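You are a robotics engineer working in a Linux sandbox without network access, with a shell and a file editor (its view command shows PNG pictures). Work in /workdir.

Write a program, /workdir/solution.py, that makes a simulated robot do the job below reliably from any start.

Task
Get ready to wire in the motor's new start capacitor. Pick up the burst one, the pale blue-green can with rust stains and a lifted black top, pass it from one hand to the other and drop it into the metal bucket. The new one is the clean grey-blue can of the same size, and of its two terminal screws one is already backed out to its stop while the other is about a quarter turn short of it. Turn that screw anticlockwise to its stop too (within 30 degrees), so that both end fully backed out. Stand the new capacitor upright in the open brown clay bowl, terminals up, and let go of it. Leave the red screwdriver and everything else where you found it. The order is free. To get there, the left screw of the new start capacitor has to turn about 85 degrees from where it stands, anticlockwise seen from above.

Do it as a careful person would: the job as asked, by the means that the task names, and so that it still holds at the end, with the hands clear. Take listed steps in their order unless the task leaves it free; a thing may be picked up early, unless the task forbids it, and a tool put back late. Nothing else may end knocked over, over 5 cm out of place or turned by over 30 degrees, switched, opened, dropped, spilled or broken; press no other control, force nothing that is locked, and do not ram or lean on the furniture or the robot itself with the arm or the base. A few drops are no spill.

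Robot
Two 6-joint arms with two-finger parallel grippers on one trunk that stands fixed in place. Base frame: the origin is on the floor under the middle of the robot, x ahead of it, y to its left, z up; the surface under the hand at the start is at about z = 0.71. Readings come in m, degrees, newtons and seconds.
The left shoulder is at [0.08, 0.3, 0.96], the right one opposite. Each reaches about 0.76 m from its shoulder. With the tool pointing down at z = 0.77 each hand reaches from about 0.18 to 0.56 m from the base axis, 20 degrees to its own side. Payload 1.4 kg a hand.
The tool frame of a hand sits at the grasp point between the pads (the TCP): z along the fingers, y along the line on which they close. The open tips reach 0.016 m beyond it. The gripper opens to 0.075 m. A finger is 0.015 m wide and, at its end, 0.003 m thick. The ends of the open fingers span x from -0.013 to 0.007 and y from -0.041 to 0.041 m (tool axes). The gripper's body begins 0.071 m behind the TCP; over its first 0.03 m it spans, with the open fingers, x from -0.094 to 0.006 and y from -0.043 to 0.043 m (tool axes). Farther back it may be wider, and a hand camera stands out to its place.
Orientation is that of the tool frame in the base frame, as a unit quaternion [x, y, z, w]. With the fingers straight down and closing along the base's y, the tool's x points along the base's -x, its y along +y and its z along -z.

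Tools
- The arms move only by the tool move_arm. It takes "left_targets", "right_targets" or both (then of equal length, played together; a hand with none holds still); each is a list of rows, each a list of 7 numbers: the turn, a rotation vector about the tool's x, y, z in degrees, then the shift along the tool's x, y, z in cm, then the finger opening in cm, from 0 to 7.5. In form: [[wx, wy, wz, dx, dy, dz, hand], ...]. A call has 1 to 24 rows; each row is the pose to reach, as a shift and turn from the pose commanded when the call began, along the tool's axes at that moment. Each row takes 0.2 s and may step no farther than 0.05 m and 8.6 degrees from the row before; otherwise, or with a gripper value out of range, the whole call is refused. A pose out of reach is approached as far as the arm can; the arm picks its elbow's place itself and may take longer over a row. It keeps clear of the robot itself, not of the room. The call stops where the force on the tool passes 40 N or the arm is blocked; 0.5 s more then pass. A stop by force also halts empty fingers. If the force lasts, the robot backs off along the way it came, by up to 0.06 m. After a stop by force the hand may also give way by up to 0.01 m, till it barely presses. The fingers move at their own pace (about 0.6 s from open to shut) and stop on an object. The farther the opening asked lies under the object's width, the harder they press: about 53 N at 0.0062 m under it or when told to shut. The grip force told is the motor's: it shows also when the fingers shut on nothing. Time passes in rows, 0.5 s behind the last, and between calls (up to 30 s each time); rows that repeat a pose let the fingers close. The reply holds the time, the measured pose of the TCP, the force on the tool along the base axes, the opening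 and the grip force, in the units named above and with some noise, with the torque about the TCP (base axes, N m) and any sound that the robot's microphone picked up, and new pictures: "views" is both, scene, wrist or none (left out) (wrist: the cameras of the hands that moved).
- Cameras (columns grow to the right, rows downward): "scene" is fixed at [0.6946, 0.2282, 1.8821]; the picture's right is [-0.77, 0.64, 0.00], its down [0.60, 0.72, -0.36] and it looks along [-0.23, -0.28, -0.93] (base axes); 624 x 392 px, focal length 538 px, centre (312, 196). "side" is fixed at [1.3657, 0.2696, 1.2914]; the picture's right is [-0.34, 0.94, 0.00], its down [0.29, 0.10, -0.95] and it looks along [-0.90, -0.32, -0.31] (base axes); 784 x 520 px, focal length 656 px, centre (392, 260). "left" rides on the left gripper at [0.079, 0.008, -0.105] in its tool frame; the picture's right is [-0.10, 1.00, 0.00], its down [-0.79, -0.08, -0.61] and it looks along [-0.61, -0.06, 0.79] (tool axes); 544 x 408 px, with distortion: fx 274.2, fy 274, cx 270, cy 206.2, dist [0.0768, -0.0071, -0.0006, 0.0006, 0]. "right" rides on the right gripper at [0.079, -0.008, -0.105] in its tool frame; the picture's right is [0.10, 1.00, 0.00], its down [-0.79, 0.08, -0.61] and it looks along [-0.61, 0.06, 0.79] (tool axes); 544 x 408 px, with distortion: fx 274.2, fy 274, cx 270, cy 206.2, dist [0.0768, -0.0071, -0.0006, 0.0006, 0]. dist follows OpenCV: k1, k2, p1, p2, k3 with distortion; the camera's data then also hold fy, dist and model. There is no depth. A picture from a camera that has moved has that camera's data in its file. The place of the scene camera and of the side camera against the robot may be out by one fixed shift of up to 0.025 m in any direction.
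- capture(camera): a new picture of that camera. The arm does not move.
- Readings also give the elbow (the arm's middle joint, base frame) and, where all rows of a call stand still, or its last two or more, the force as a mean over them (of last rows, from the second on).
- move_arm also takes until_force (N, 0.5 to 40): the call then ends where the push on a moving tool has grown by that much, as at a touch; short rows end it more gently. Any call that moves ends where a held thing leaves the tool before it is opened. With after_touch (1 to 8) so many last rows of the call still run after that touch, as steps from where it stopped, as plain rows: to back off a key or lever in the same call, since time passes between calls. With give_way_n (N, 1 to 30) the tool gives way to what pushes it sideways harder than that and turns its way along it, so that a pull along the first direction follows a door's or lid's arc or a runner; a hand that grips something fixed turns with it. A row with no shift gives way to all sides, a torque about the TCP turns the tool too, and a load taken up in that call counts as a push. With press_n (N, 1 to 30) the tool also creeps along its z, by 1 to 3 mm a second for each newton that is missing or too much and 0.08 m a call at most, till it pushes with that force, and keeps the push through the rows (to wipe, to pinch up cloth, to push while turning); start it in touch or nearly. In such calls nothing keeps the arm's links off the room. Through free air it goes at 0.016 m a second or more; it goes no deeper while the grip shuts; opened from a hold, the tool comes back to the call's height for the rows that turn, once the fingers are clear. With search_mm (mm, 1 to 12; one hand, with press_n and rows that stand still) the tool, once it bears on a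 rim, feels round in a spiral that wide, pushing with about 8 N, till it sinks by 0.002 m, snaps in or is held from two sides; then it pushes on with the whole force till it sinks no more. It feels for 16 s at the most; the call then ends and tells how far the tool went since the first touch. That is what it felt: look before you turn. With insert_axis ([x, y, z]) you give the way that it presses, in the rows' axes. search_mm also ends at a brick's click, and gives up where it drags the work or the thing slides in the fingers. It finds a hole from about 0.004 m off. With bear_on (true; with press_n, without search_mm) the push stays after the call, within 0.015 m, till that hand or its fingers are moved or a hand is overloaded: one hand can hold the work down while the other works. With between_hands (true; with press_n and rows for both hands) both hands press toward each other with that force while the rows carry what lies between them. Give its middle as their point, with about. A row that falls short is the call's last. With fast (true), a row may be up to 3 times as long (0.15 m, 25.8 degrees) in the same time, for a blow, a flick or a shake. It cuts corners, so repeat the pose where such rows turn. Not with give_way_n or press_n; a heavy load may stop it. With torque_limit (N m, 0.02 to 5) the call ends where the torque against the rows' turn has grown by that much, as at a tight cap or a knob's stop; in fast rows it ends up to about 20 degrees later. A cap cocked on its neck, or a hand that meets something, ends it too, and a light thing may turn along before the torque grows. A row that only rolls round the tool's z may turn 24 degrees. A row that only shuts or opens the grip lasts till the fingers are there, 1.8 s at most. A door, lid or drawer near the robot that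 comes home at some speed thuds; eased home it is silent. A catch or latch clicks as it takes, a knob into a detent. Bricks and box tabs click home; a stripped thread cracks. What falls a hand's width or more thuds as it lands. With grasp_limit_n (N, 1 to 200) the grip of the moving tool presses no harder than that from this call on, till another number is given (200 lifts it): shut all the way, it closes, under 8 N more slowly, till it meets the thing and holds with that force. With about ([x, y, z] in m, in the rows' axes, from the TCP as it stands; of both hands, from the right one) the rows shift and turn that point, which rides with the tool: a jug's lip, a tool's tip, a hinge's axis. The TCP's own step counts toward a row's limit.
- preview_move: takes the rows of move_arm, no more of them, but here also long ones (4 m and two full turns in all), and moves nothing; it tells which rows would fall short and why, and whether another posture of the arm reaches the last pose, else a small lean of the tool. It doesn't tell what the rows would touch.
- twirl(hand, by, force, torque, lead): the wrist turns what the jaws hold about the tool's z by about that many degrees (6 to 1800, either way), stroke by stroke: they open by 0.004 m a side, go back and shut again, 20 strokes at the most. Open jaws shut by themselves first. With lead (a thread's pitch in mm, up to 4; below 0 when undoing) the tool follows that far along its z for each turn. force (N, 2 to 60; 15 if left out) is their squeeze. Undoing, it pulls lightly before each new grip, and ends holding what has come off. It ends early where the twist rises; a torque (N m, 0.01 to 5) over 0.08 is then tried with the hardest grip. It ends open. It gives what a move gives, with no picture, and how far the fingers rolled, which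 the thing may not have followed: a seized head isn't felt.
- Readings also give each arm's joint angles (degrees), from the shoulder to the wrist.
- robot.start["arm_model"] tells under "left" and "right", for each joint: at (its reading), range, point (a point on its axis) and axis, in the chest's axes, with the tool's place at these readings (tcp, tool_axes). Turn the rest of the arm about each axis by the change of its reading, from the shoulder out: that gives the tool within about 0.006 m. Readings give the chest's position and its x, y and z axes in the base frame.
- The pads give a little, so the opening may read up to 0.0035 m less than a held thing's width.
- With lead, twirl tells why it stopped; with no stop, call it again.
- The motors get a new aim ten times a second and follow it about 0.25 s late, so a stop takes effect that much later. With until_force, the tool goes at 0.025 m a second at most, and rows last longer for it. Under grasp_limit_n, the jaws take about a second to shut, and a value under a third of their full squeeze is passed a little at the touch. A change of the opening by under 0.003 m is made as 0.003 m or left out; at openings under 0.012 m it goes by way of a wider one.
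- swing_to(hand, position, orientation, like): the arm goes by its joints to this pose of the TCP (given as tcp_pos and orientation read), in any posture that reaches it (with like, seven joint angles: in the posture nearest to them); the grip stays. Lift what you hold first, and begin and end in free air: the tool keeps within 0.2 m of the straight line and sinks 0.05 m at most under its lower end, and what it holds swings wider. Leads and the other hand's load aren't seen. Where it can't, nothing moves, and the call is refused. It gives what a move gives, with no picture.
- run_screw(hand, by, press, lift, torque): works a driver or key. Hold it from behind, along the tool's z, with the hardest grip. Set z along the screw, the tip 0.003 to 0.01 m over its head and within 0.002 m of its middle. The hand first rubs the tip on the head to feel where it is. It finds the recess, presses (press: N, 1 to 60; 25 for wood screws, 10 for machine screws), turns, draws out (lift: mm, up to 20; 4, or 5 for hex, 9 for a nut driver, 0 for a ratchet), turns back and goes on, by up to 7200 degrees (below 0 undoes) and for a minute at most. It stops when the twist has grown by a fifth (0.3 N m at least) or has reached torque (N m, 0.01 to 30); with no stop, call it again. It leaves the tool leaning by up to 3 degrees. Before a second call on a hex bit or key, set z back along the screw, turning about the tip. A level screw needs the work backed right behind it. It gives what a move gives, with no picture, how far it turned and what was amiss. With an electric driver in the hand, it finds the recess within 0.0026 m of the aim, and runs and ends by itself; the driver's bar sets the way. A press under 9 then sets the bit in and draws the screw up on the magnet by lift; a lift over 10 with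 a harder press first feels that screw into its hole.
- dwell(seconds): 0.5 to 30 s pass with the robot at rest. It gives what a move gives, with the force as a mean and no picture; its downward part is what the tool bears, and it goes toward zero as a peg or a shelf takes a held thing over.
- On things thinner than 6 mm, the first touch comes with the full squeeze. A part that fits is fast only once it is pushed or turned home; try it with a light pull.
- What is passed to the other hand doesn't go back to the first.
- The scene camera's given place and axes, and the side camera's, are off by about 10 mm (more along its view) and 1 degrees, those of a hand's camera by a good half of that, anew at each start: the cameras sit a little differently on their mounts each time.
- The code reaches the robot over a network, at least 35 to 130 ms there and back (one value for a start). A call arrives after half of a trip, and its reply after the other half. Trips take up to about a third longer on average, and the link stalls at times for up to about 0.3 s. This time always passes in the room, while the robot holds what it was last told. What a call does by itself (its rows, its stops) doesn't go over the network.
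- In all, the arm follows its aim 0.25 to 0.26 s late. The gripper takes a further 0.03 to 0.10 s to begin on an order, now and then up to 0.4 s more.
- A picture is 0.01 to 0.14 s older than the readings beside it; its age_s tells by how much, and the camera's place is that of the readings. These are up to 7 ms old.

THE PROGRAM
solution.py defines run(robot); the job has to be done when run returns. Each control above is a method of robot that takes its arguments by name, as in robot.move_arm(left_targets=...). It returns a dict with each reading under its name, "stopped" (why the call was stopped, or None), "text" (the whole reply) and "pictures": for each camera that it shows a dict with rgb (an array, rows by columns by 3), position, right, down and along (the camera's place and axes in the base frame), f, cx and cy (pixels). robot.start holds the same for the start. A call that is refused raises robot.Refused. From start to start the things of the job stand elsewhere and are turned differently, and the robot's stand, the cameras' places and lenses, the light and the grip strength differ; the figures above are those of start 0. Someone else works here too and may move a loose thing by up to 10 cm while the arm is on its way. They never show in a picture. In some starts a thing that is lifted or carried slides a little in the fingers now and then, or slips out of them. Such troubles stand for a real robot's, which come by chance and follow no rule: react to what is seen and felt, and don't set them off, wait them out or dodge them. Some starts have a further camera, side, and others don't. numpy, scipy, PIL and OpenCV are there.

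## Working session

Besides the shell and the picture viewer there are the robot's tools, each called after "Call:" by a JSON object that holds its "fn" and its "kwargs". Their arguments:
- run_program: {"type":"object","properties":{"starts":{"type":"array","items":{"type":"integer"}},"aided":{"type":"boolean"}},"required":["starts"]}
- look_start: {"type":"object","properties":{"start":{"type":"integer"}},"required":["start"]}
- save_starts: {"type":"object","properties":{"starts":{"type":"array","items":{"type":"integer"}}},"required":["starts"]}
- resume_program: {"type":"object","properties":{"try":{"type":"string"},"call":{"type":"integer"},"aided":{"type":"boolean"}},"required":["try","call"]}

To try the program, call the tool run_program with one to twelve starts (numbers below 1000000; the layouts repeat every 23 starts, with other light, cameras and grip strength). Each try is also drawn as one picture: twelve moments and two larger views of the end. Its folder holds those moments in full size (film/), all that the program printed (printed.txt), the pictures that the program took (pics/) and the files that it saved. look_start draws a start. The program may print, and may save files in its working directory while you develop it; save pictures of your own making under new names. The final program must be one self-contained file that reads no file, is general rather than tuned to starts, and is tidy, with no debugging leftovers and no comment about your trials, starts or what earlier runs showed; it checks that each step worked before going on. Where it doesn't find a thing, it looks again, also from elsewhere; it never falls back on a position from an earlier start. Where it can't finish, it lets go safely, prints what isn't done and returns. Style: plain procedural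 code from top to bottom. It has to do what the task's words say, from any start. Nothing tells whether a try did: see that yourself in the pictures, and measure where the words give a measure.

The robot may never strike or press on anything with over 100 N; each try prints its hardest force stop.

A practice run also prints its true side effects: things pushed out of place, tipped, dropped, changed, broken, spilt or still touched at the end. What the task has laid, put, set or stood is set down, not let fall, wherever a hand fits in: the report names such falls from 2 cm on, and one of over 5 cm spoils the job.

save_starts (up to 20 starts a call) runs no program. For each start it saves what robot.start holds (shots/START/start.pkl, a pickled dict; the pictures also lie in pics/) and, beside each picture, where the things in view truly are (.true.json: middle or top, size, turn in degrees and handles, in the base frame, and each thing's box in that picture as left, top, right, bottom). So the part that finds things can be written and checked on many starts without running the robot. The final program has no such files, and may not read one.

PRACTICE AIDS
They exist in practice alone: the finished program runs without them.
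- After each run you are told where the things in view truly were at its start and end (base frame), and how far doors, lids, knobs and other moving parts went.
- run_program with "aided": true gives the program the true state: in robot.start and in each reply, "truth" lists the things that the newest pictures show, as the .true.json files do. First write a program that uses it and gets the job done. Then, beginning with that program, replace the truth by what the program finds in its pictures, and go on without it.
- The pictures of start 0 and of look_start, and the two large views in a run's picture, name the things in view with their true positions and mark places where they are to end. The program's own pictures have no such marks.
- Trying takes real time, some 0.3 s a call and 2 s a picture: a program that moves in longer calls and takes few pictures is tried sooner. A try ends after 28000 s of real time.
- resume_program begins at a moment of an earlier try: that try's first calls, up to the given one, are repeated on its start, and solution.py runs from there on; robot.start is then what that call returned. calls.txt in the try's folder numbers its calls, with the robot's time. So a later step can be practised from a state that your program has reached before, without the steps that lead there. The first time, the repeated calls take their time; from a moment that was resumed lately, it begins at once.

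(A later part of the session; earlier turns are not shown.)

```bash
cd /workdir; cat dev/src/c.py; cat dev/src/dev.py; cat dev/build.py
```

```text
def find_can(job, hand, name):
    """Look for the can where it last was, then from the scene camera, then all over the bench."""
    def guesses():
        if name in job["seen"]:
            yield job["seen"][name]
            del job["seen"][name]
        park(job, hand)
        yield from survey_cans(job, name)[:3]
        for x, y in itertools.product((0.37, 0.52, 0.67), (-0.38, -0.2, -0.02, 0.16)):
            yield shifted([x, y, TABLE + CAN_RADIUS])

    for guess in guesses():
        yaw = heading(outwards(job, hand, place(guess)))
        poses = (backed(pointing(place(guess), yaw, pitch), distance)
                 for distance in (0.12, 0.2) for pitch in (15, 30, 45, 60))
        pose = first_reachable(job, hand, poses)
        if pose is None:
            continue
        travel(job, hand, pose)
        can = measure_can(job, hand, name, guess)
        if can is not None:
            job["seen"] = {other: pose for other, pose in job["seen"].items()
                           if other in RIMS or norm(place(pose) - place(can)) > 0.04}
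            job["seen"][name] = settled(can)
            trace("found", name, place(can), can[:3, 0], can[:3, 2])
            return job["seen"][name]
    raise RuntimeError(f"the {name} can isn't to be found")


def measure_bowl(job):
    """Find the bowl with the right hand's camera, and put the scene camera right by it."""
    before = survey_rim(job, "bowl")
    yaw = heading(outwards(job, "right", place(before)))
    poses = (backed(pointing(place(before), yaw, pitch), distance)
             for distance in (0.14, 0.2, 0.26) for pitch in (35, 45, 55))
    for pose in poses:
        if not reachable(job, "right", [pose]):
            continue
        travel(job, "right", pose)
        cam = view(job, "right")
        rims = (find_rim(cam, "bowl", before, lift)[1] for lift in (0, -0.012, 0.012, -0.024, 0.024))
        rim, share = max((fit_rim(cam, rim, RIMS["bowl"][1]) for rim in rims), key=lambda fit: fit[1])
        trace("bowl", place(rim), rim[:3, 2], share)
        if share > 0.5:
            break
    else:
        raise RuntimeError("the hand's camera can't make out the bowl")
    hand = place(cam["tool"])
    centre = hand + apply(turn_onto(rim[:3, 2], UP), place(rim) - hand)
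    park(job, "right")
    if norm(place(survey_rim(job, "bowl")) - place(before)) > 0.008:
        raise RuntimeError("the bowl was moved")
    trace("bowl centre", centre, centre - place(job["seen"]["bowl"]))
    job["offset"]["scene"] += (centre - place(job["seen"]["bowl"])) * [1, 1, 0]


# ---------------------------------------------------------------- handling cans

def lying(can):
    return abs(can[2, 0]) < 0.25 and place(can)[2] < TABLE + 0.045


def settled(can):
    """A lying can's pose, put level on the bench."""
    if not lying(can):
        return can
    return frame_along(np.r_[place(can)[:2], TABLE + CAN_RADIUS], can[:3, 0] * [1, 1, 0], can[:3, 2])


def facing_hand(job, hand, can):
    """The can's frame, rolled until its z points to where the hand comes from."""
    side = UP if lying(can) else 0.3 * UP - outwards(job, hand, place(can))
    return frame_along(place(can), can[:3, 0], side)


def facing_palm(held):
    """The frame of a can in the tool's, rolled until its z points to the palm."""
    return frame_along(place(held), held[:3, 0], -UP)


def roll_from(reference, can):
    return heading((inv(reference) @ can)[1:3, 1])


def grasp_at(along, pitch, roll=0, flip=0):
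    """A tool pose in a can's frame: so far along it, leaning along it by pitch, round it by roll."""
    tool = turned([roll, 0, 0]) @ turned(UP * flip) @ pointing([along, 0, 0], 0, pitch)
    return backed(tool, 0.002 + 0.0003 * min(abs(roll), 20))


def first_grasp(job, hand, name, grasps):
    """The first grasp that is clear of everything; else one that brushes only the other can."""
    can, grasps = facing_hand(job, hand, job["seen"][name]), list(grasps)
    for targets in ([name], ["new", "burst"]):
        for grasp in grasps:
            if reachable(job, hand, [can @ grasp, backed(can @ grasp, 0.09)], 0.066, targets=targets):
                return grasp
    return None


def any_grasp(job, hand, name):
    """A grasp round the middle, from the label's side as far as the bench allows."""
    can = job["seen"][name]
    label = np.clip(roll_from(facing_hand(job, hand, can), can), -20, 20) * (name == "new")
    pitches = (10, 25, 40, 55, 70, -10, -25, -40)
    grasps = (grasp_at(along, pitch, roll, flip) @ turned(UP * twist)
              for twist in (0, 20, -20) for along in (0, 0.03, -0.03) for flip in (0, 180)
              for roll in (label, 0, 20, -20) for pitch in pitches)
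    return first_grasp(job, hand, name, grasps)


def close_on(job, hand, can):
    """Shut the fingers on the can, which they draw square between them."""
    set_grip(job, hand, 0)
    if not holds_can(job, hand):
        raise RuntimeError(f"the {hand} hand missed the can")
    held = inv(tool_pose(job, hand)) @ can
    job["held"][hand] = frame_along(place(held) * [1, 0, 1], held[:3, 0] * [1, 0, 1], held[:3, 2])


def pick_up(job, hand, name, grasp):
    """Take the can from where it was last seen, looking at it twice more on the way down."""
    if grasp is None:
        raise RuntimeError(f"the {hand} hand can't get at the {name} can")
    can = job["seen"][name]
    set_grip(job, hand, OPEN if abs(grasp[2, 1]) < 0.1 else 0.066)
    travel(job, hand, backed(facing_hand(job, hand, can) @ grasp, 0.09))
    for distance in (0.045, 0):
        now = measure_can(job, hand, name, can)
        if now is None or norm(place(now) - place(can)) > 0.03 or abs(now[:3, 0] @ can[:3, 0]) < 0.95:
            raise RuntimeError(f"the {name} can isn't where it was")
        can = frame_along(place(now), now[:3, 0] * np.sign(now[:3, 0] @ can[:3, 0]), can[:3, 2])
        reach(job, hand, backed(facing_hand(job, hand, can) @ grasp, distance))
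    close_on(job, hand, can)
    job["holding"] = name
    del job["seen"][name]
    rise(job, hand, 0.055)
    measure_held(job, hand)


def lay_down(job, hand):
    """Lay the held can on a free spot, as nearly label up and pointing ahead as the hand can."""
    name, held = job["holding"], job["held"][hand]
    side = facing_palm(held)
    tilt = np.clip(-roll_from(side, held), -20, 20) * (name == "new")
    tools = (shifted(WORK_SPOT + [0, y, 0]) @ turned(UP * (WORK_YAW + way * yaw))
             @ turned([roll, 0, 0]) @ inv(side)
             for yaw in range(0, 181, 15) for way in (1, -1) for y in (0, 0.09, 0.18)
             for roll in (tilt, tilt / 2, 0))
    tool = next((tool for tool in tools if reachable(job, hand, [tool, lifted(tool, 0.06)], 0.06, held)), None)
    if tool is None:
        raise RuntimeError(f"there is no free spot for the {name} can")
    travel(job, hand, lifted(tool, 0.035))
    lower(job, hand, tool)
    let_go(job, hand, 0.062)
    job["seen"][name] = settled(tool_pose(job, hand) @ held)
    follow(job, hand, [backed(job["aim"][hand], 0.07)], 0.015)
    set_grip(job, hand, OPEN)


def arrange(job, name, plan):
    """Lay the can, just found, afresh until plan(job) gives a way to go on with it."""
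    for _ in range(7):
        way = plan(job)
        if way is not None:
            return way
        pick_up(job, "right", name, any_grasp(job, "right", name))
        lay_down(job, "right")
        find_can(job, "right", name)
    raise RuntimeError(f"the {name} can won't lie as it is needed")


# ---------------------------------------------------------------- the burst can

def meeting_for(job, side):
    """Where the can should be for the hands to meet, when the right one holds it like this."""
    for spot, yaw in MEETINGS:
        can = shifted(spot) @ turned(UP * yaw)
        giver, taker = can @ turned([GIVING_ROLL, 0, 0]) @ inv(side), can @ taking_grasp(side)
        if (reachable(job, "right", [giver, backed(giver, 0.08)], targets=["burst"])
                and reachable(job, "left", [taker, backed(taker, 0.12)], targets=["burst"])):
            return can
    return None


def taking_grasp(side):
    """The left hand's grasp, across the right one's and well along the can from it."""
    along = max(place(inv(side))[0] - 0.052, -0.036)
    return turned([TAKING_ROLL, 0, 0]) @ pointing([along, 0, 0], 180, -5)


def passing_grasp(job):
    grasps = (grasp_at(0.028, pitch, 0, flip) for pitch in (10, 18, 25) for flip in (0, 180))
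    return first_grasp(job, "right", "burst", grasps)


def pass_can(job):
    """Pick the burst can up by its far half and hand its near half to the left hand."""
    if job["held"]["right"] is not None:
        lay_down(job, "right")
    find_can(job, "right", "burst")
    pick_up(job, "right", "burst", arrange(job, "burst", passing_grasp))
    held = job["held"]["right"]
    if held[0, 0] > 0:
        held = job["held"]["right"] = held @ turned(UP * 180)
    can = meeting_for(job, facing_palm(held))
    if can is None:
        raise RuntimeError("there is no room for the hands to meet")
    travel(job, "right", can @ turned([GIVING_ROLL, 0, 0]) @ inv(facing_palm(held)))
    travel(job, "left", backed(can @ taking_grasp(facing_palm(held)), 0.12))
    measure_held(job, "right")
    side = facing_palm(job["held"]["right"])
    if place(inv(side))[0] < 0.012:
        raise RuntimeError("the can has slid, so that too little of it is free")
    can = tool_pose(job, "right") @ side
    for distance in (0.07, 0.035, 0):
        cam = view(job, "left")
        for finger in both_sides(FINGER, 2 * CAN_RADIUS):
            cover(cam, apply(can @ inv(side), finger), 0)
        seen, share = best_fit(cam, can)
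        trace("taking", place(seen), seen[:3, 0], place(can), share)
        if share < 0.5 or norm(place(seen) - place(can)) > 0.045 or not holds_can(job, "right"):
            raise RuntimeError("the left hand doesn't see the can in the right one")
        can = frame_along(place(seen), seen[:3, 0], can[:3, 2])
        reach(job, "left", backed(facing_hand_up(can) @ taking_grasp(side), distance), 0.015)
    close_on(job, "left", can)
    let_go(job, "right")
    job["passed"] = True
    follow(job, "right", [backed(job["aim"]["right"], 0.08)], 0.015)
    park(job, "right")


def facing_hand_up(can):
    return frame_along(place(can), can[:3, 0], UP)


def bin_burst_can(job):
    """Get the burst can into the left hand by way of the right one, and drop it into the bucket."""
    if job["passed"] and job["held"]["left"] is None:
        find_can(job, "right", "burst")
        park(job, "right")
        grasp = any_grasp(job, "left", "burst")
        if grasp is not None:
            pick_up(job, "left", "burst", grasp)
    if job["held"]["left"] is None:
        survey_rim(job, "bucket")
        pass_can(job)
    measure_held(job, "left")
    mouth = place(survey_rim(job, "bucket"))
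    out, held = outwards(job, "left", mouth), job["held"]["left"]
    tools = (pointing(mouth - short * out + UP * height, heading(out), pitch) @ shifted(-place(held))
             for short in (0, 0.02, 0.04) for height in (0.085, 0.11, 0.14) for pitch in range(15, 91, 15))
    tool = first_reachable(job, "left", tools, held)
    if tool is None:
        raise RuntimeError("the bucket is out of reach")
    travel(job, "left", lifted(tool, 0.015))
    sight_rim(job, "bucket", job["seen"]["bucket"])
    if norm(place(job["seen"]["bucket"]) - mouth) > 0.02:
        raise RuntimeError("the bucket isn't where it was")
    if not holds_can(job, "left"):
        raise RuntimeError("the can slipped out on the way to the bucket")
    let_go(job, "left")
    park(job, "left")


# ---------------------------------------------------------------- the new can

def on_screw(can, lift=0.0, turn=0.0):
    """The tool pose with the fingertips on either side of the left screw's head."""
    return can @ pointing(LEFT_SCREW + UP * lift, SCREW_YAW + turn, 0) @ shifted(-PINCH)


def screw_in_reach(job):
    can = job["seen"]["new"]
    tools = [on_screw(can, 0.045)] + [on_screw(can, 0.005, turn) for turn in (0, 35, 70, 110)]
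    suits = lying(can) and can[2, 2] > 0.9 and reachable(job, "right", tools, 0.014, targets=["new"])
    return can if suits else None


def track_label(job, can):
    """Read the new can's pose afresh. Gives it with the camera that saw it."""
    cam = view(job, "right")
    now = read_label(cam, can)
    if now is None:
        now = read_label(cam, best_fit(cam, can)[0])
    if now is None or norm(place(now) - place(can)) > 0.025:
        raise RuntimeError("the new can isn't where it was")
    return now, cam


def pinch_screw(job, can):
    """Find the way down by the camera and shut the fingertips on the screw's head.

    Each correction comes down anew from above, so that the joints' friction acts the same way.
    """
    set_grip(job, "right", 0.014)
    travel(job, "right", on_screw(can, 0.045))
    can, cam = track_label(job, can)
    for lift, tolerance in ((0.025, 0.005), (0.008, 0.002), (0, [0.002, 0.002, 0.0009])):
        for _ in range(7):
            miss = inv(cam["tool"]) @ on_screw(can, lift)
            trace("servo", lift, 1000 * place(miss), turn_between(np.eye(4), miss))
            if (np.abs(place(miss)) < tolerance).all():
                break
            aim = job["aim"]["right"] @ miss
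            follow(job, "right", [backed(aim, 0.018)] * 2 + [aim], 0.007, rest=2)
            can, cam = track_label(job, can)
        else:
            raise RuntimeError("the fingertips don't settle over the screw")
    width = set_grip(job, "right", 0, force=30)
    trace("pinch", width)
    if not 0.0045 < width < 0.0075:
        raise RuntimeError("the fingertips missed the screw's head")
    return can


def turn_screw(job):
    """Turn the left screw with the fingertips until it takes the can along, which is its stop."""
    if job["held"]["right"] is not None:
        lay_down(job, "right")
    find_can(job, "right", "new")
    start, cam = track_label(job, pinch_screw(job, arrange(job, "new", screw_in_reach)))
    can, hold = start, inv(start) @ cam["tool"]
    for step in (20, 20, 20, 15, 10, 8, 7, 6, 6):
        pivot = job["aim"]["right"] @ shifted(PINCH)
        follow(job, "right", [pivot @ turned(UP * -angle) @ shifted(-PINCH)
                              for angle in np.linspace(0, step, 6)[1:]], rest=2)
        can, cam = track_label(job, can)
        job["turned"] -= turn_between(hold, inv(can) @ cam["tool"])[2]
        hold, followed = inv(can) @ cam["tool"], turn_between(start, can)[2] > 5
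        trace("turn", job["turned"], turn_between(start, can), opening_of(job, "right"))
        if followed or opening_of(job, "right") < 0.0045:
            break
    set_grip(job, "right", 0.013)
    follow(job, "right", [backed(job["aim"]["right"], 0.05)], 0.008, rest=2)
    can, cam = track_label(job, can)
    job["seen"]["new"] = settled(can)
    set_grip(job, "right", OPEN)
    slot, depth = slot_angle(cam, can)
    trace("slot", slot, depth, job["turned"])
    job["signs of stop"] += int(followed) + int(abs(slot) <= 15 and depth > 0.12)
    if job["signs of stop"] < (2 if job["turned"] > 60 else 4):
        raise RuntimeError("the screw doesn't show yet that it is at its stop")


def standing_pose(job, held):
    """The tool pose that stands the held can in the middle of the bowl, or None."""
    floor = place(job["seen"]["bowl"]) - UP * BOWL_DEPTH
    out = outwards(job, "right", floor)
    for short, swing in itertools.product((0, 0.005, 0.01, 0.015), (0, 15, -15)):
        can = turned(UP * swing) @ frame_along(np.zeros(3), UP, -out)
        tool = shifted(floor - short * out + UP * CAN_HALF) @ can @ inv(facing_palm(held))
        if reachable(job, "right", [tool, lifted(tool, 0.1), backed(tool, 0.08)], targets=["bowl", "new"]):
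            return tool, short
    return None, np.inf


def standing_grasp(job):
    """A grasp near the top that lets the hand stand the can in the bowl, as near its middle as can be."""
    grasps = [backed(grasp_at(0.03, pitch), 0.002) for pitch in (-18, -12, -8)]
    shorts = [standing_pose(job, inv(grasp))[1] for grasp in grasps]
    if min(shorts) == np.inf:
        raise RuntimeError("the bowl is out of reach")
    return first_grasp(job, "right", "new", [grasps[k] for k in np.argsort(shorts, kind="stable") if shorts[k] < np.inf])


def stands_in_bowl(job):
    can = find_can(job, "right", "new")
    if lying(can):
        return False
    bowl = survey_rim(job, "bowl")
    trace("stands", place(can) - place(bowl), can[:3, 0])
    return norm((place(can) - place(bowl))[:2]) < 0.035 and can[2, 0] > np.cos(np.radians(14))


def over_bowl(job):
    """The pose that stands the can in the bowl, by a new look at how it is held."""
    measure_held(job, "right")
    tool = standing_pose(job, job["held"]["right"])[0]
    if tool is None:
        lay_down(job, "right")
        raise RuntimeError("the bowl can't be reached with this hold")
    return tool


def put_in_bowl(job):
    survey_rim(job, "bowl")
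    if job["held"]["right"] is None:
        pick_up(job, "right", "new", arrange(job, "new", standing_grasp))
    hover = lifted(over_bowl(job), BOWL_DEPTH + 0.045)
    travel(job, "right", shifted(-0.15 * outwards(job, "right", place(hover))) @ hover)
    survey_rim(job, "bowl")
    tool = over_bowl(job)
    travel(job, "right", lifted(tool, BOWL_DEPTH + 0.045))
    reach(job, "right", lifted(tool, BOWL_DEPTH + 0.015), 0.01, 0.004)
    lower(job, "right", over_bowl(job))
    can = tool_pose(job, "right") @ job["held"]["right"]
    view(job, "right")
    let_go(job, "right")
    job["seen"]["new"] = can
    follow(job, "right", [lifted(backed(job["aim"]["right"], 0.08), 0.01)], 0.012, rest=2)


def stand_new_can(job):
    """Stand the new can in the bowl, terminals up, and see that it stays so."""
    if job["held"]["right"] is not None or not stands_in_bowl(job):
        put_in_bowl(job)
        if not stands_in_bowl(job):
            raise RuntimeError("the new can doesn't stand in the bowl")
    park(job, "right")


# ---------------------------------------------------------------- the job

def leave_bucket(job):
    """Lift the left hand, which may start in or by the bucket, straight up over the rim's height."""
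    aim = job["aim"]["left"]
    if place(aim)[2] < 0.96:
        aim = lifted(aim, 0.96 - place(aim)[2])
        follow(job, "left", [aim, lifted(aim, 0.09) @ turned([0, -25, 0])], 0.02)


def get_ready(job):
    """Lift the hands clear, find everything and put the cameras right."""
    if "bucket" not in job["seen"]:
        leave_bucket(job)
    survey_rim(job, "bucket")
    calibrate(job, "right")
    measure_bowl(job)
    survey_rim(job, "bucket")
    survey_rim(job, "bowl")
    job["seen"].update(zip(("burst", "new"), survey_cans(job, "burst")))
    calibrate(job, "left")
    park(job, "left")


def recover(job):
    """After a mishap: keep hold of a can that is still held, and free and park the empty hands."""
    for hand in HANDS:
        held = job["held"][hand]
        if held is not None and holds_can(job, hand):
            rise(job, hand, max(0.0, 0.8 - place(tool_pose(job, hand))[2]))
            continue
        if held is not None:
            job["seen"][job["holding"]] = shifted(np.r_[apply(tool_pose(job, hand), place(held))[:2], TABLE + CAN_RADIUS])
            job["held"][hand] = None
        if norm(place(pointing(*PARKING[hand])) - place(job["aim"][hand])) > 0.01:
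            if job["grip"][hand] == 0:
                set_grip(job, hand, min(OPEN, opening_of(job, hand) + 0.007))
            if inverse(job["arm"][hand], backed(job["aim"][hand], 0.06)) is not None:
                follow(job, hand, [backed(job["aim"][hand], 0.06)], 0.015)
            set_grip(job, hand, OPEN)
            park(job, hand)


def put_down(job):
    for hand in HANDS:
        if job["held"][hand] is not None:
            lay_down(job, hand)
        park(job, hand)


def attempt(job, step, tries):
    """Do a step, beginning it again after each mishap. Tells whether it got done."""
    for count in range(tries):
        try:
            if count:
                recover(job)
            step(job)
            return True
        except (RuntimeError, job["robot"].Refused) as mishap:
            print(f"{step.__name__}: {mishap}")
    return False


def run(robot):
    start = robot.start
    job = {"robot": robot, "reply": start, "seen": {}, "holding": None, "passed": False, "turned": 0, "signs of stop": 0,
           "held": dict.fromkeys(HANDS), "grip": dict.fromkeys(HANDS, OPEN),
           "arm": {hand: arm_model(start, hand) for hand in HANDS},
           "offset": {name: np.zeros(3) for name in (*HANDS, "scene")}}
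    job["aim"] = {hand: tool_pose(job, hand) for hand in HANDS}
    job["mount"] = {hand: inv(job["aim"][hand]) @ camera_pose(start["pictures"][hand])
                    for hand in HANDS}
    ready = attempt(job, get_ready, 4)
    for step, outcome in ((bin_burst_can, "the burst capacitor is in the bucket"),
                          (turn_screw, "the new capacitor's left screw is backed out"),
                          (stand_new_can, "the new capacitor stands in the bowl")):
        if ready and attempt(job, step, TRIES):
            print("Done:", outcome)
        else:
            print("NOT done:", outcome)
            attempt(job, recover, 2)
            attempt(job, put_down, 2)


# ---- development only
import pickle, time, traceback
np.set_printoptions(precision=4, suppress=True, linewidth=220)
LOG, COUNT, QUIET = [], [0], [False]
def trace(*a):
    if not QUIET[0]: print('   ', *[round(float(x), 4) if isinstance(x, (float, np.floating)) else x for x in a])
_view, _run, _follow = view, run, follow
def view(job, name):
    cam = _view(job, name)
    keep = {k: v for k, v in cam.items() if k != 'log'}
    keep['rgb'] = cam['rgb'].astype(np.uint8); keep['clear'] = cam['clear'].astype(np.uint8)
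    state = {k: pickle.loads(pickle.dumps(v)) for k, v in job.items() if k not in ('robot', 'reply')}
    state['reply'] = {k: v for k, v in job['reply'].items() if k != 'pictures'}
    LOG.append((name, keep, state, TRUTH[0]))
    print(f'  view {len(LOG) - 1} {name} (call {COUNT[0]})')
    return cam
TRUTH = [None]
class Spy:
    def __init__(s, r): s.r, s.start, s.Refused = r, r.start, r.Refused
    def capture(s, **k):
        COUNT[0] += 1; rep = s.r.capture(**k); TRUTH[0] = rep.get('truth'); return rep
    def move_arm(s, **k):
        COUNT[0] += 1; rep = s.r.move_arm(**k)
        extra = [l for l in rep['text'].split('\n') if not l.startswith(('clock', 'left_', 'right_', 'chest', 'right joints', 'left joints'))]
        if extra: print('  TEXT', ' | '.join(extra)[:330])
        return rep
def follow(job, hand, path, *a, **k):
    import sys
    who = sys._getframe(1).f_code.co_name + '<' + sys._getframe(2).f_code.co_name
    try: return _follow(job, hand, path, *a, **k)
    finally:
        r = job['reply']; t = tool_pose(job, hand)
        if not QUIET[0]: print(f"  {COUNT[0]} t{r['clock']} {hand[0]} {who} p", place(t).round(3), 'err', (1000 * (place(t) - place(job['aim'][hand]))).round(0), turn_between(job['aim'][hand], t).round(1), 'F', r[hand + '_wrist_force'], 'o', r[hand + '_opening'], 'q', joint_angles(job, hand).round(0))
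def run(robot):
    try: _run(Spy(robot))
    except Exception: print(traceback.format_exc())
    finally: pickle.dump(LOG, open('log.pkl', 'wb'))
import sys,re,textwrap
def source(final):
    s=''.join(open(f'/workdir/dev/src/{k}.py').read() for k in 'abc')
    lab=open('/workdir/dev/label.b85').read().strip()
    s=s.replace('@LABEL@','\n'.join('    "%s"'%lab[i:i+90] for i in range(0,len(lab),90)))
    if final: return re.sub(r'(?m)^ *trace\(.*\n','',s)
    return s+open('/workdir/dev/src/dev.py').read()
if __name__=='__main__':
    final='final' in sys.argv
    s=source(final)
    for a in sys.argv[1:]:
        if a.endswith('.py'): s+=open(a).read()
    open('/workdir/solution.py','w').write(s); print(len(s.splitlines()),'lines')
    open('/workdir/dev/sol.py','w').write(source(False))
```

```bash
cd /workdir; ls runs/014_start1; grep -n "stand_new_can\|Done\|NOT" runs/014_start1/printed.txt | head -30; n=$(grep -n "Done: the new capacitor's left" runs/014_start1/printed.txt | cut -d: -f1); sed -n "$((n-75)),$((n+90))p" runs/014_start1/printed.txt | cut -c1-260
```

```text
calls.txt
film
film.png
log.pkl
pics
printed.txt
solution.py
104:Done: the burst capacitor is in the bucket
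205:Done: the new capacitor's left screw is backed out
258:stand_new_can: the can didn't come to rest at the height that it should
276:stand_new_can: the bowl can't be reached with this hold
508:stand_new_can: the new can won't lie as it is needed
739:stand_new_can: the new can won't lie as it is needed
974:stand_new_can: the new can won't lie as it is needed
1206:stand_new_can: the new can won't lie as it is needed
1439:stand_new_can: the new can won't lie as it is needed
1670:stand_new_can: the new can won't lie as it is needed
1671:NOT done: the new capacitor stands in the bowl
    label 0.6697 37 0.0823
    held right 0.9452 [0.0007 0.0003 0.0019] [-0.9837  0.0039  0.1795] [ 0.0012 -0.      0.0017] [-0.9843  0.      0.1768]
  83 t133.0 r travel<lay_down p [ 0.38  -0.191  0.764] err [-5. -0. -7.] [0.4 1.5 0.1] F [3.9, 2.3, -3.1] o 0.0494 q [ 19.  33. 115.  24.  91.   4.]
  TEXT stopped in row 12 (right hand): the force on the tool changed by as much as was asked; the commanded pose now lies on the row's line, as far along as the tool got
  84 t136.0 r lower<lay_down p [ 0.39  -0.188  0.734] err [0. 0. 0.] [0. 0. 0.] F [1.2, 1.4, -0.6] o 0.0494 q [ 19.  37. 116.  16.  91.   4.]
  85 t137.9 r set_grip<let_go p [ 0.39  -0.189  0.734] err [ 0. -0. -1.] [ 0.  -0.2 -0. ] F [1.7, 1.5, -1.3] o 0.0624 q [ 19.  37. 116.  16.  91.   4.]
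  86 t139.7 r lay_down<arrange p [ 0.378 -0.193  0.8  ] err [ 1. -2. -3.] [ 0.  -0.3 -0. ] F [1.1, 1.4, -1.6] o 0.0624 q [ 19.  25. 117.  27.  91.   4.]
  87 t141.7 r set_grip<lay_down p [ 0.378 -0.194  0.8  ] err [ 1. -2. -3.] [-0.4 -0.3  0. ] F [3.0, 1.6, -0.4] o 0.075 q [ 18.  25. 117.  27.  90.   3.]
  88 t143.2 r travel<find_can p [ 0.361 -0.2    0.85 ] err [ 1. -2. -1.] [ 0.1 -0.6  0.4] F [2.7, 0.5, 0.0] o 0.075 q [ 18.  12. 121.  31.  90.   0.]
  view 27 right (call 89)
    outline new [ 0.3896 -0.1886  0.735 ] [ 0.3888 -0.1872  0.7347] 0.9917
    label 0.9576 75 0.0545
    identify new 0.362 0.0035 True
    found new [ 0.3892 -0.187   0.7329] [0.9652 0.2615 0.005 ] [-0.0024 -0.0105  0.9999]
  90 t146.0 r set_grip<pinch_screw p [ 0.36  -0.2    0.849] err [-0. -2. -2.] [-0.2 -0.3  0. ] F [1.1, 0.5, -1.0] o 0.0142 q [ 18.  12. 121.  31.  90.  -0.]
  91 t148.7 r travel<pinch_screw p [ 0.45  -0.164  0.801] err [-0. -1.  4.] [-0.8 -0.5 -0.6] F [-5.8, -1.0, 0.2] o 0.0142 q [15. 46. 82. 51. 89. 41.]
  view 28 right (call 92)
    label 0.8979 51 0.0483
    servo 0.025 [ 0.4778 -2.4058 25.6233] [0.2741 0.6904 0.5972]
  93 t151.2 r pinch_screw<turn_screw p [ 0.451 -0.164  0.778] err [2. 0. 7.] [-1.  -0.9 -0.6] F [-0.9, 0.5, 1.1] o 0.0142 q [15. 49. 82. 48. 89. 42.]
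  view 29 right (call 94)
    label 0.9261 51 0.0551
    servo 0.025 [ 0.9256 -2.3388  3.6247] [ 0.113   0.3821 -0.0023]
    servo 0.008 [ 1.0389 -2.3723 20.6242] [ 0.113   0.3821 -0.0023]
  95 t153.4 r pinch_screw<turn_screw p [ 0.45  -0.166  0.759] err [3. 0. 8.] [-0.8 -1.1 -0.5] F [0.6, 0.2, 2.0] o 0.0142 q [15. 51. 83. 45. 89. 42.]
  view 30 right (call 96)
    label 0.9186 43 0.0611
    servo 0.008 [ 0.6051 -0.1643  0.7434] [-0.3066  0.0637 -0.2708]
    servo 0 [ 0.6141 -0.1215  8.7433] [-0.3066  0.0637 -0.2708]
  97 t155.9 r pinch_screw<turn_screw p [ 0.45  -0.165  0.75 ] err [4. 1. 8.] [-1.1 -0.9 -0.2] F [-1.1, -0.1, 5.0] o 0.0142 q [14. 52. 84. 44. 89. 41.]
  view 31 right (call 98)
    label 0.9106 42 0.0775
    servo 0 [ 1.0188 -0.5453  0.3105] [ 0.4238 -0.4013 -0.2525]
  99 t158.3 r set_grip<pinch_screw p [ 0.449 -0.164  0.75 ] err [3. 1. 8.] [-1.1 -0.7 -0.1] F [-1.0, -0.5, 2.1] o 0.0056 q [15. 52. 84. 44. 88. 42.]
    pinch 0.0056
  view 32 right (call 100)
    label 0.898 42 0.0599
  101 t160.5 r turn_screw<attempt p [ 0.45  -0.164  0.75 ] err [4. 1. 8.] [-1.5 -1.3  0.5] F [-3.5, -0.5, 2.4] o 0.0058 q [16. 53. 81. 45. 88. 24.]
  view 33 right (call 102)
    label 0.9212 39 0.0738
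    turn 19.1691 [3.0492 0.1969 0.2039] 0.0058
  103 t162.8 r turn_screw<attempt p [ 0.45  -0.163  0.75 ] err [4. 1. 8.] [-1.1 -1.8  0.3] F [-3.6, -1.7, 2.9] o 0.0058 q [18. 54. 80. 46. 88.  6.]
  view 34 right (call 104)
    label 0.7376 41 0.0676
    turn 39.431 [2.9651 0.5755 0.1204] 0.0058
  105 t165.0 r turn_screw<attempt p [ 0.45  -0.162  0.75 ] err [4. 2. 8.] [-0.4 -1.8  0.4] F [0.5, -0.5, 2.3] o 0.0058 q [ 20.  54.  79.  46.  88. -12.]
  view 35 right (call 106)
    label 0.8508 35 0.068
    turn 59.3748 [2.8079 0.5151 0.0769] 0.0058
  107 t167.3 r turn_screw<attempt p [ 0.45  -0.161  0.75 ] err [4. 2. 8.] [-0.1 -1.4  0.5] F [2.9, 0.9, 3.6] o 0.0058 q [ 21.  54.  80.  46.  88. -26.]
  view 36 right (call 108)
    label 0.8389 40 0.0657
    turn 74.4004 [ 2.7887  0.4072 -0.0653] 0.0058
  109 t169.5 r turn_screw<attempt p [ 0.449 -0.161  0.75 ] err [4. 2. 8.] [ 0.2 -1.6  0.3] F [4.8, 1.7, 3.6] o 0.0058 q [ 22.  52.  82.  45.  88. -35.]
  view 37 right (call 110)
    label 0.8519 41 0.0682
    turn 84.9276 [ 2.7154  0.1525 -0.3972] 0.0058
  111 t171.8 r turn_screw<attempt p [ 0.449 -0.161  0.75 ] err [5. 2. 8.] [ 0.4 -1.7  0.5] F [3.5, 2.0, 3.0] o 0.0058 q [ 23.  52.  84.  44.  88. -42.]
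  view 38 right (call 112)
    label 0.8161 46 0.0581
    turn 93.7955 [ 2.8248  0.029  -1.45  ] 0.0058
  113 t174.0 r turn_screw<attempt p [ 0.449 -0.16   0.75 ] err [4. 2. 8.] [ 1.  -1.5  0.7] F [2.0, 1.8, 3.3] o 0.0056 q [ 24.  51.  86.  43.  88. -48.]
  view 39 right (call 114)
    label 0.7823 45 0.058
    turn 97.7221 [2.8993 0.0592 1.3976] 0.0056
  115 t176.3 r turn_screw<attempt p [ 0.448 -0.16   0.75 ] err [3. 2. 8.] [ 0.8 -1.2  0.5] F [4.6, 2.5, 3.8] o 0.0058 q [ 24.  50.  87.  42.  88. -54.]
  view 40 right (call 116)
    label 0.7299 35 0.166
    turn 98.5837 [ 3.6324 -0.0803  6.7729] 0.0058
  117 t178.7 r set_grip<turn_screw p [ 0.447 -0.16   0.75 ] err [3. 3. 9.] [ 0.8 -1.3  0.6] F [-0.1, -0.5, -0.7] o 0.0126 q [ 24.  50.  87.  43.  88. -54.]
  118 t181.1 r turn_screw<attempt p [ 0.44  -0.165  0.786] err [-5. -2. -6.] [-0.7 -0.1  0. ] F [-0.7, -0.1, -2.9] o 0.0126 q [ 24.  46.  86.  50.  88. -55.]
  view 41 right (call 119)
    label 0.8776 63 0.0644
  120 t183.5 r set_grip<turn_screw p [ 0.442 -0.165  0.788] err [-4. -2. -4.] [-0.5 -0.1 -0. ] F [-0.6, 0.1, -2.1] o 0.0746 q [ 24.  46.  85.  50.  88. -55.]
    slot 0 0.2985 98.5837
Done: the new capacitor's left screw is backed out
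  121 t186.6 r travel<find_can p [ 0.359 -0.207  0.85 ] err [-0. -0. -1.] [-0.5  0.  -0.2] F [3.5, 1.8, -0.6] o 0.0746 q [ 17.  12. 122.  32.  89.  -1.]
  view 42 right (call 122)
    outline new [ 0.389  -0.1974  0.735 ] [ 0.3898 -0.1962  0.7345] 1.0
    label 0.9551 77 0.0603
    identify new 0.3335 0.0038 True
    found new [ 0.3902 -0.1961  0.7327] [0.9103 0.414  0.0069] [-0.0026 -0.0108  0.9999]
  view 43 scene (call 123)
    sight bowl 0.6619 [ 0.7751 -0.1516  0.786 ]
  124 t189.4 r set_grip<pick_up p [ 0.359 -0.207  0.85 ] err [-0. -0. -1.] [-0.5  0.  -0.2] F [3.4, 1.5, -0.4] o 0.0746 q [ 17.  12. 122.  32.  89.  -1.]
  125 t192.9 r travel<pick_up p [ 0.436 -0.178  0.831] err [ 0. -2.  4.] [-0.6 -1.2  0.3] F [-6.7, -2.5, -0.5] o 0.0746 q [19. 55. 61. 75. 90. -5.]
  view 44 right (call 126)
    outline new [ 0.3902 -0.1961  0.735 ] [ 0.3844 -0.1971  0.7357] 1.0
    label 0.8686 68 0.073
    identify new 0.2889 -0.002 True
  127 t195.2 r reach<pick_up p [ 0.425 -0.18   0.788] err [ 3. -0.  7.] [-0.6 -1.9  0.5] F [0.9, -0.5, 1.4] o 0.0746 q [19. 55. 71. 65. 90. -5.]
  128 t196.4 r reach<pick_up p [ 0.418 -0.182  0.778] err [ 0. -3.  3.] [-0.5 -1.   0.2] F [-4.8, -2.0, 1.0] o 0.0746 q [19. 58. 70. 66. 91. -6.]
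  129 t197.6 r reach<pick_up p [ 0.423 -0.18   0.781] err [ 1. -3.  3.] [-0.5 -0.9  0.1] F [-3.8, -2.3, 0.9] o 0.0746 q [19. 58. 69. 66. 91. -5.]
  view 45 right (call 130)
    outline new [ 0.3851 -0.1967  0.7334] [ 0.3849 -0.1969  0.7345] 0.9583
    label 0.9095 75 0.0714
    identify new 0.2848 -0.0037 True
  131 t199.7 r reach<pick_up p [ 0.417 -0.184  0.743] err [3. 0. 6.] [-0.1 -1.2 -0. ] F [-0.4, 0.5, 1.4] o 0.0746 q [19. 59. 75. 57. 91. -6.]
  132 t200.9 r reach<pick_up p [ 0.413 -0.184  0.736] err [ 2. -0.  5.] [-0.1 -1.4 -0.1] F [-2.3, -0.1, 1.1] o 0.0746 q [19. 60. 75. 57. 91. -5.]
  133 t202.9 r set_grip<close_on p [ 0.412 -0.184  0.736] err [2. 0. 6.] [-0.2 -1.4 -0.2] F [1.1, 0.6, 1.2] o 0.0494 q [19. 60. 75. 57. 91. -5.]
  134 t204.5 r rise<pick_up p [ 0.41  -0.185  0.78 ] err [ -0.  -1. -11.] [-0.3 -0.3 -0.3] F [0.0, 0.9, -3.8] o 0.0494 q [19. 55. 74. 64. 91. -6.]
  view 46 right (call 135)
    label 0.8954 62 0.0662
    held right 0.9286 [ 0.0288 -0.0002  0.0093] [-0.9799  0.0122 -0.1993] [ 0.0287 -0.      0.0092] [-0.9791  0.     -0.2035]
  view 47 right (call 136)
    label 0.8761 62 0.0665
    held right 0.831 [ 0.0288 -0.0002  0.0092] [-0.9799  0.0122 -0.1992] [ 0.0288 -0.0002  0.0093] [-0.9799  0.0122 -0.1993]
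  137 t210.5 r travel<put_in_bowl p [ 0.618 -0.187  0.899] err [ -7.  -4. -11.] [-0.3  2.8  0.2] F [2.6, 0.9, 0.1] o 0.0494 q [ 11.  34. 114. -44.  89.   1.]
  view 48 scene (call 138)
    sight bowl 0.6575 [ 0.7751 -0.1514  0.786 ]
  view 49 right (call 139)
    label 0.8924 65 0.0665
    held right 0.8714 [ 0.0288 -0.0002  0.0093] [-0.9795  0.012  -0.2011] [ 0.0288 -0.0002  0.0092] [-0.9799  0.0122 -0.1992]
  140 t214.2 r travel<put_in_bowl p [ 0.763 -0.156  0.896] err [ -9.  -3. -15.] [-0.4  2.9  0.3] F [-9.4, -2.1, -1.0] o 0.0494 q [ 11.  64.  58. -17.  89.   1.]
  141 t215.8 r reach<put_in_bowl p [ 0.763 -0.156  0.865] err [ -9.  -4. -15.] [-0.4  3.5  0.4] F [-7.2, -0.8, 0.2] o 0.0494 q [ 11.  67.  58. -20.  89.   1.]
  142 t217.1 r reach<put_in_bowl p [ 0.772 -0.154  0.876] err [ -8.  -6. -21.] [-0.3  4.   0.5] F [-3.0, -1.0, -2.0] o 0.0494 q [ 12.  68.  56. -23.  90.   1.]
  143 t218.3 r reach<put_in_bowl p [ 0.773 -0.153  0.878] err [ -7.  -6. -23.] [-0.2  3.6  0.4] F [0.4, -0.3, -1.2] o 0.0494 q [ 12.  68.  56. -23.  90.   1.]
  view 50 right (call 144)
    label 0.9267 65 0.0614
    held right 0.9014 [ 0.0287 -0.0003  0.0093] [-0.979   0.0114 -0.2037] [ 0.0288 -0.0002  0.0093] [-0.9795  0.012  -0.2011]
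  TEXT stopped in row 2 (right hand): the force on the tool changed by as much as was asked; the commanded pose now lies on the row's line, as far along as the tool got
  145 t219.6 r lower<put_in_bowl p [ 0.768 -0.154  0.865] err [0. 0. 0.] [0. 0. 0.] F [0.5, -0.7, -0.5] o 0.0494 q [ 12.  68.  57. -21.  90.   1.]
  TEXT stopped in row 3 (right hand): the force on the tool changed by as much as was asked; the commanded pose now lies on the row's line, as far along as the tool got
  146 t220.7 r lower<put_in_bowl p [ 0.761 -0.155  0.846] err [0. 0. 0.] [0. 0. 0.] F [2.2, 0.8, -0.7] o 0.0494 q [ 12.  69.  57. -18.  90.   1.]
  TEXT stopped in row 3 (right hand): the force on the tool changed by as much as was asked; the commanded pose now lies on the row's line, as far along as the tool got
  147 t221.8 r lower<put_in_bowl p [ 0.758 -0.156  0.835] err [0. 0. 0.] [0. 0. 0.] F [1.6, 0.6, -0.6] o 0.0494 q [ 12.  70.  57. -18.  90.   1.]
  TEXT stopped in row 2 (right hand): the force on the tool changed by as much as was asked; the commanded pose now lies on the row's line, as far along as the tool got
  148 t222.8 r lower<put_in_bowl p [ 0.758 -0.156  0.834] err [0. 0. 0.] [0. 0. 0.] F [0.5, 0.4, -0.6] o 0.0494 q [ 12.  70.  57. -18.  90.   1.]
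stand_new_can: the can didn't come to rest at the height that it should
  149 t223.8 r rise<recover p [ 0.758 -0.156  0.834] err [ 0.  0. -0.] [0. 0. 0.] F [0.0, -0.4, -0.5] o 0.0494 q [ 12.  70.  57. -18.  90.   1.]
  view 51 scene (call 150)
    sight bowl 0.3326 [ 0.776  -0.1532  0.786 ]
  151 t228.0 r travel<park p [ 0.301 -0.417  0.897] err [ 1.  3. -3.] [ 0.   0.1 -0. ] F [1.9, 0.4, -3.7] o 0.0494 q [-26.  12. 111.  58.  90.  -1.]
  view 52 scene (call 152)
    sight bowl 0.2218 [ 0.7433 -0.255   0.786 ]
  view 53 scene (call 153)
    sight bowl 0.6897 [ 0.5506 -0.3612  0.786 ]
  view 54 right (call 154)
    label 0.9401 65 0.0699
    held right 0.9857 [ 0.0287 -0.0002  0.0096] [-0.9774  0.011  -0.2113] [ 0.0287 -0.0003  0.0093] [-0.979   0.0114 -0.2037]
  155 t231.5 r travel<lay_down p [ 0.417 -0.179  0.77 ] err [ 3.  4. -3.] [-0.2 -1.  -0.1] F [-5.3, -1.8, -0.4] o 0.0494 q [18. 56. 74. 62. 90.  4.]
  TEXT stopped in row 8 (right hand): the force on the tool changed by as much as was asked; the commanded pose now lies on the row's line, as far along as the tool got
  156 t233.6 r lower<lay_down p [ 0.418 -0.179  0.747] err [0. 0. 0.] [0. 0. 0.] F [-2.5, -0.8, -2.2] o 0.0494 q [18. 59. 74. 58. 90.  4.]
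  157 t235.6 r set_grip<let_go p [ 0.418 -0.179  0.747] err [ 0. -0.  0.] [0. 0. 0.] F [2.8, 1.9, -1.7] o 0.0626 q [18. 59. 74. 58. 90.  4.]
  158 t237.3 r lay_down<over_bowl p [ 0.428 -0.176  0.815] err [-3. -1. -1.] [-0.  1. -0.] F [0.7, 0.5, -1.9] o 0.0626 q [18. 55. 64. 72. 90.  4.]
  159 t239.1 r set_grip<lay_down p [ 0.428 -0.176  0.815] err [-3. -1. -1.] [-0.   0.9  0.1] F [1.7, 0.7, -1.8] o 0.075 q [18. 55. 64. 72. 90.  4.]
stand_new_can: the bowl can't be reached with this hold
  160 t240.9 r set_grip<recover p [ 0.428 -0.176  0.815] err [-3. -1. -1.] [-0.   0.9  0.1] F [1.9, 0.3, -1.2] o 0.075 q [18. 55. 64. 72. 90.  4.]
  161 t243.8 r travel<park p [ 0.302 -0.419  0.905] err [2. 1. 5.] [ 0.5  0.5 -0. ] F [3.8, -1.0, 0.1] o 0.075 q [-26.  12. 109.  60.  90.  -1.]
  162 t246.6 r travel<find_can p [ 0.361 -0.199  0.859] err [ 2. -2.  8.] [-0.  -0.   0.2] F [0.5, -0.1, 1.0] o 0.075 q [ 18.  12. 119.  34.  90.  -0.]
  view 55 right (call 163)
    outline new [ 0.3889 -0.1866  0.735 ] [ 0.3938 -0.1906  0.7348] 1.0
    label 0.9309 66 0.0498
    identify new 0.3409 0.0019 True
    found new [ 0.3944 -0.1903  0.7328] [0.9649 0.2627 0.0063] [ 0.0745 -0.2966  0.9521]
  view 56 scene (call 164)
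    sight bowl 0.6945 [ 0.5506 -0.3608  0.786 ]
  165 t249.9 r set_grip<pick_up p [ 0.361 -0.199  0.859] err [ 2. -2.  8.] [-0.  -0.   0.2] F [-1.0, -0.6, 0.9] o 0.0659 q [ 18.  12. 119.  34.  90.  -0.]
  166 t251.6 r travel<pick_up p [ 0.384 -0.224  0.833] err [-2. -1.  7.] [ 0.6 -0.1  0.2] F [-3.1, -0.2, -0.5] o 0.0659 q [  5.  24. 111.  38.  72.  -7.]
  view 57 right (call 167)
    outline new [ 0.3944 -0.1903  0.735 ] [ 0.3944 -0.1925  0.7345] 0.9833
    label 0.9593 77 0.0512
    identify new 0.3358 -0.0023 True
  168 t254.0 r reach<pick_up p [ 0.391 -0.213  0.792] err [ 2. -3. 10.] [ 0.3 -0.2 -0.3] F [0.4, -1.1, 2.7] o 0.0659 q [  7.  30. 113.  28.  71.  -6.]
  169 t255.1 r reach<pick_up p [ 0.39  -0.21   0.782] err [ 2. -3.  9.] [ 0.7 -0.6 -0.2] F [1.0, -0.6, 1.8] o 0.0659 q [  7.  31. 114.  26.  71.  -5.]
  view 58 right (call 170)
```

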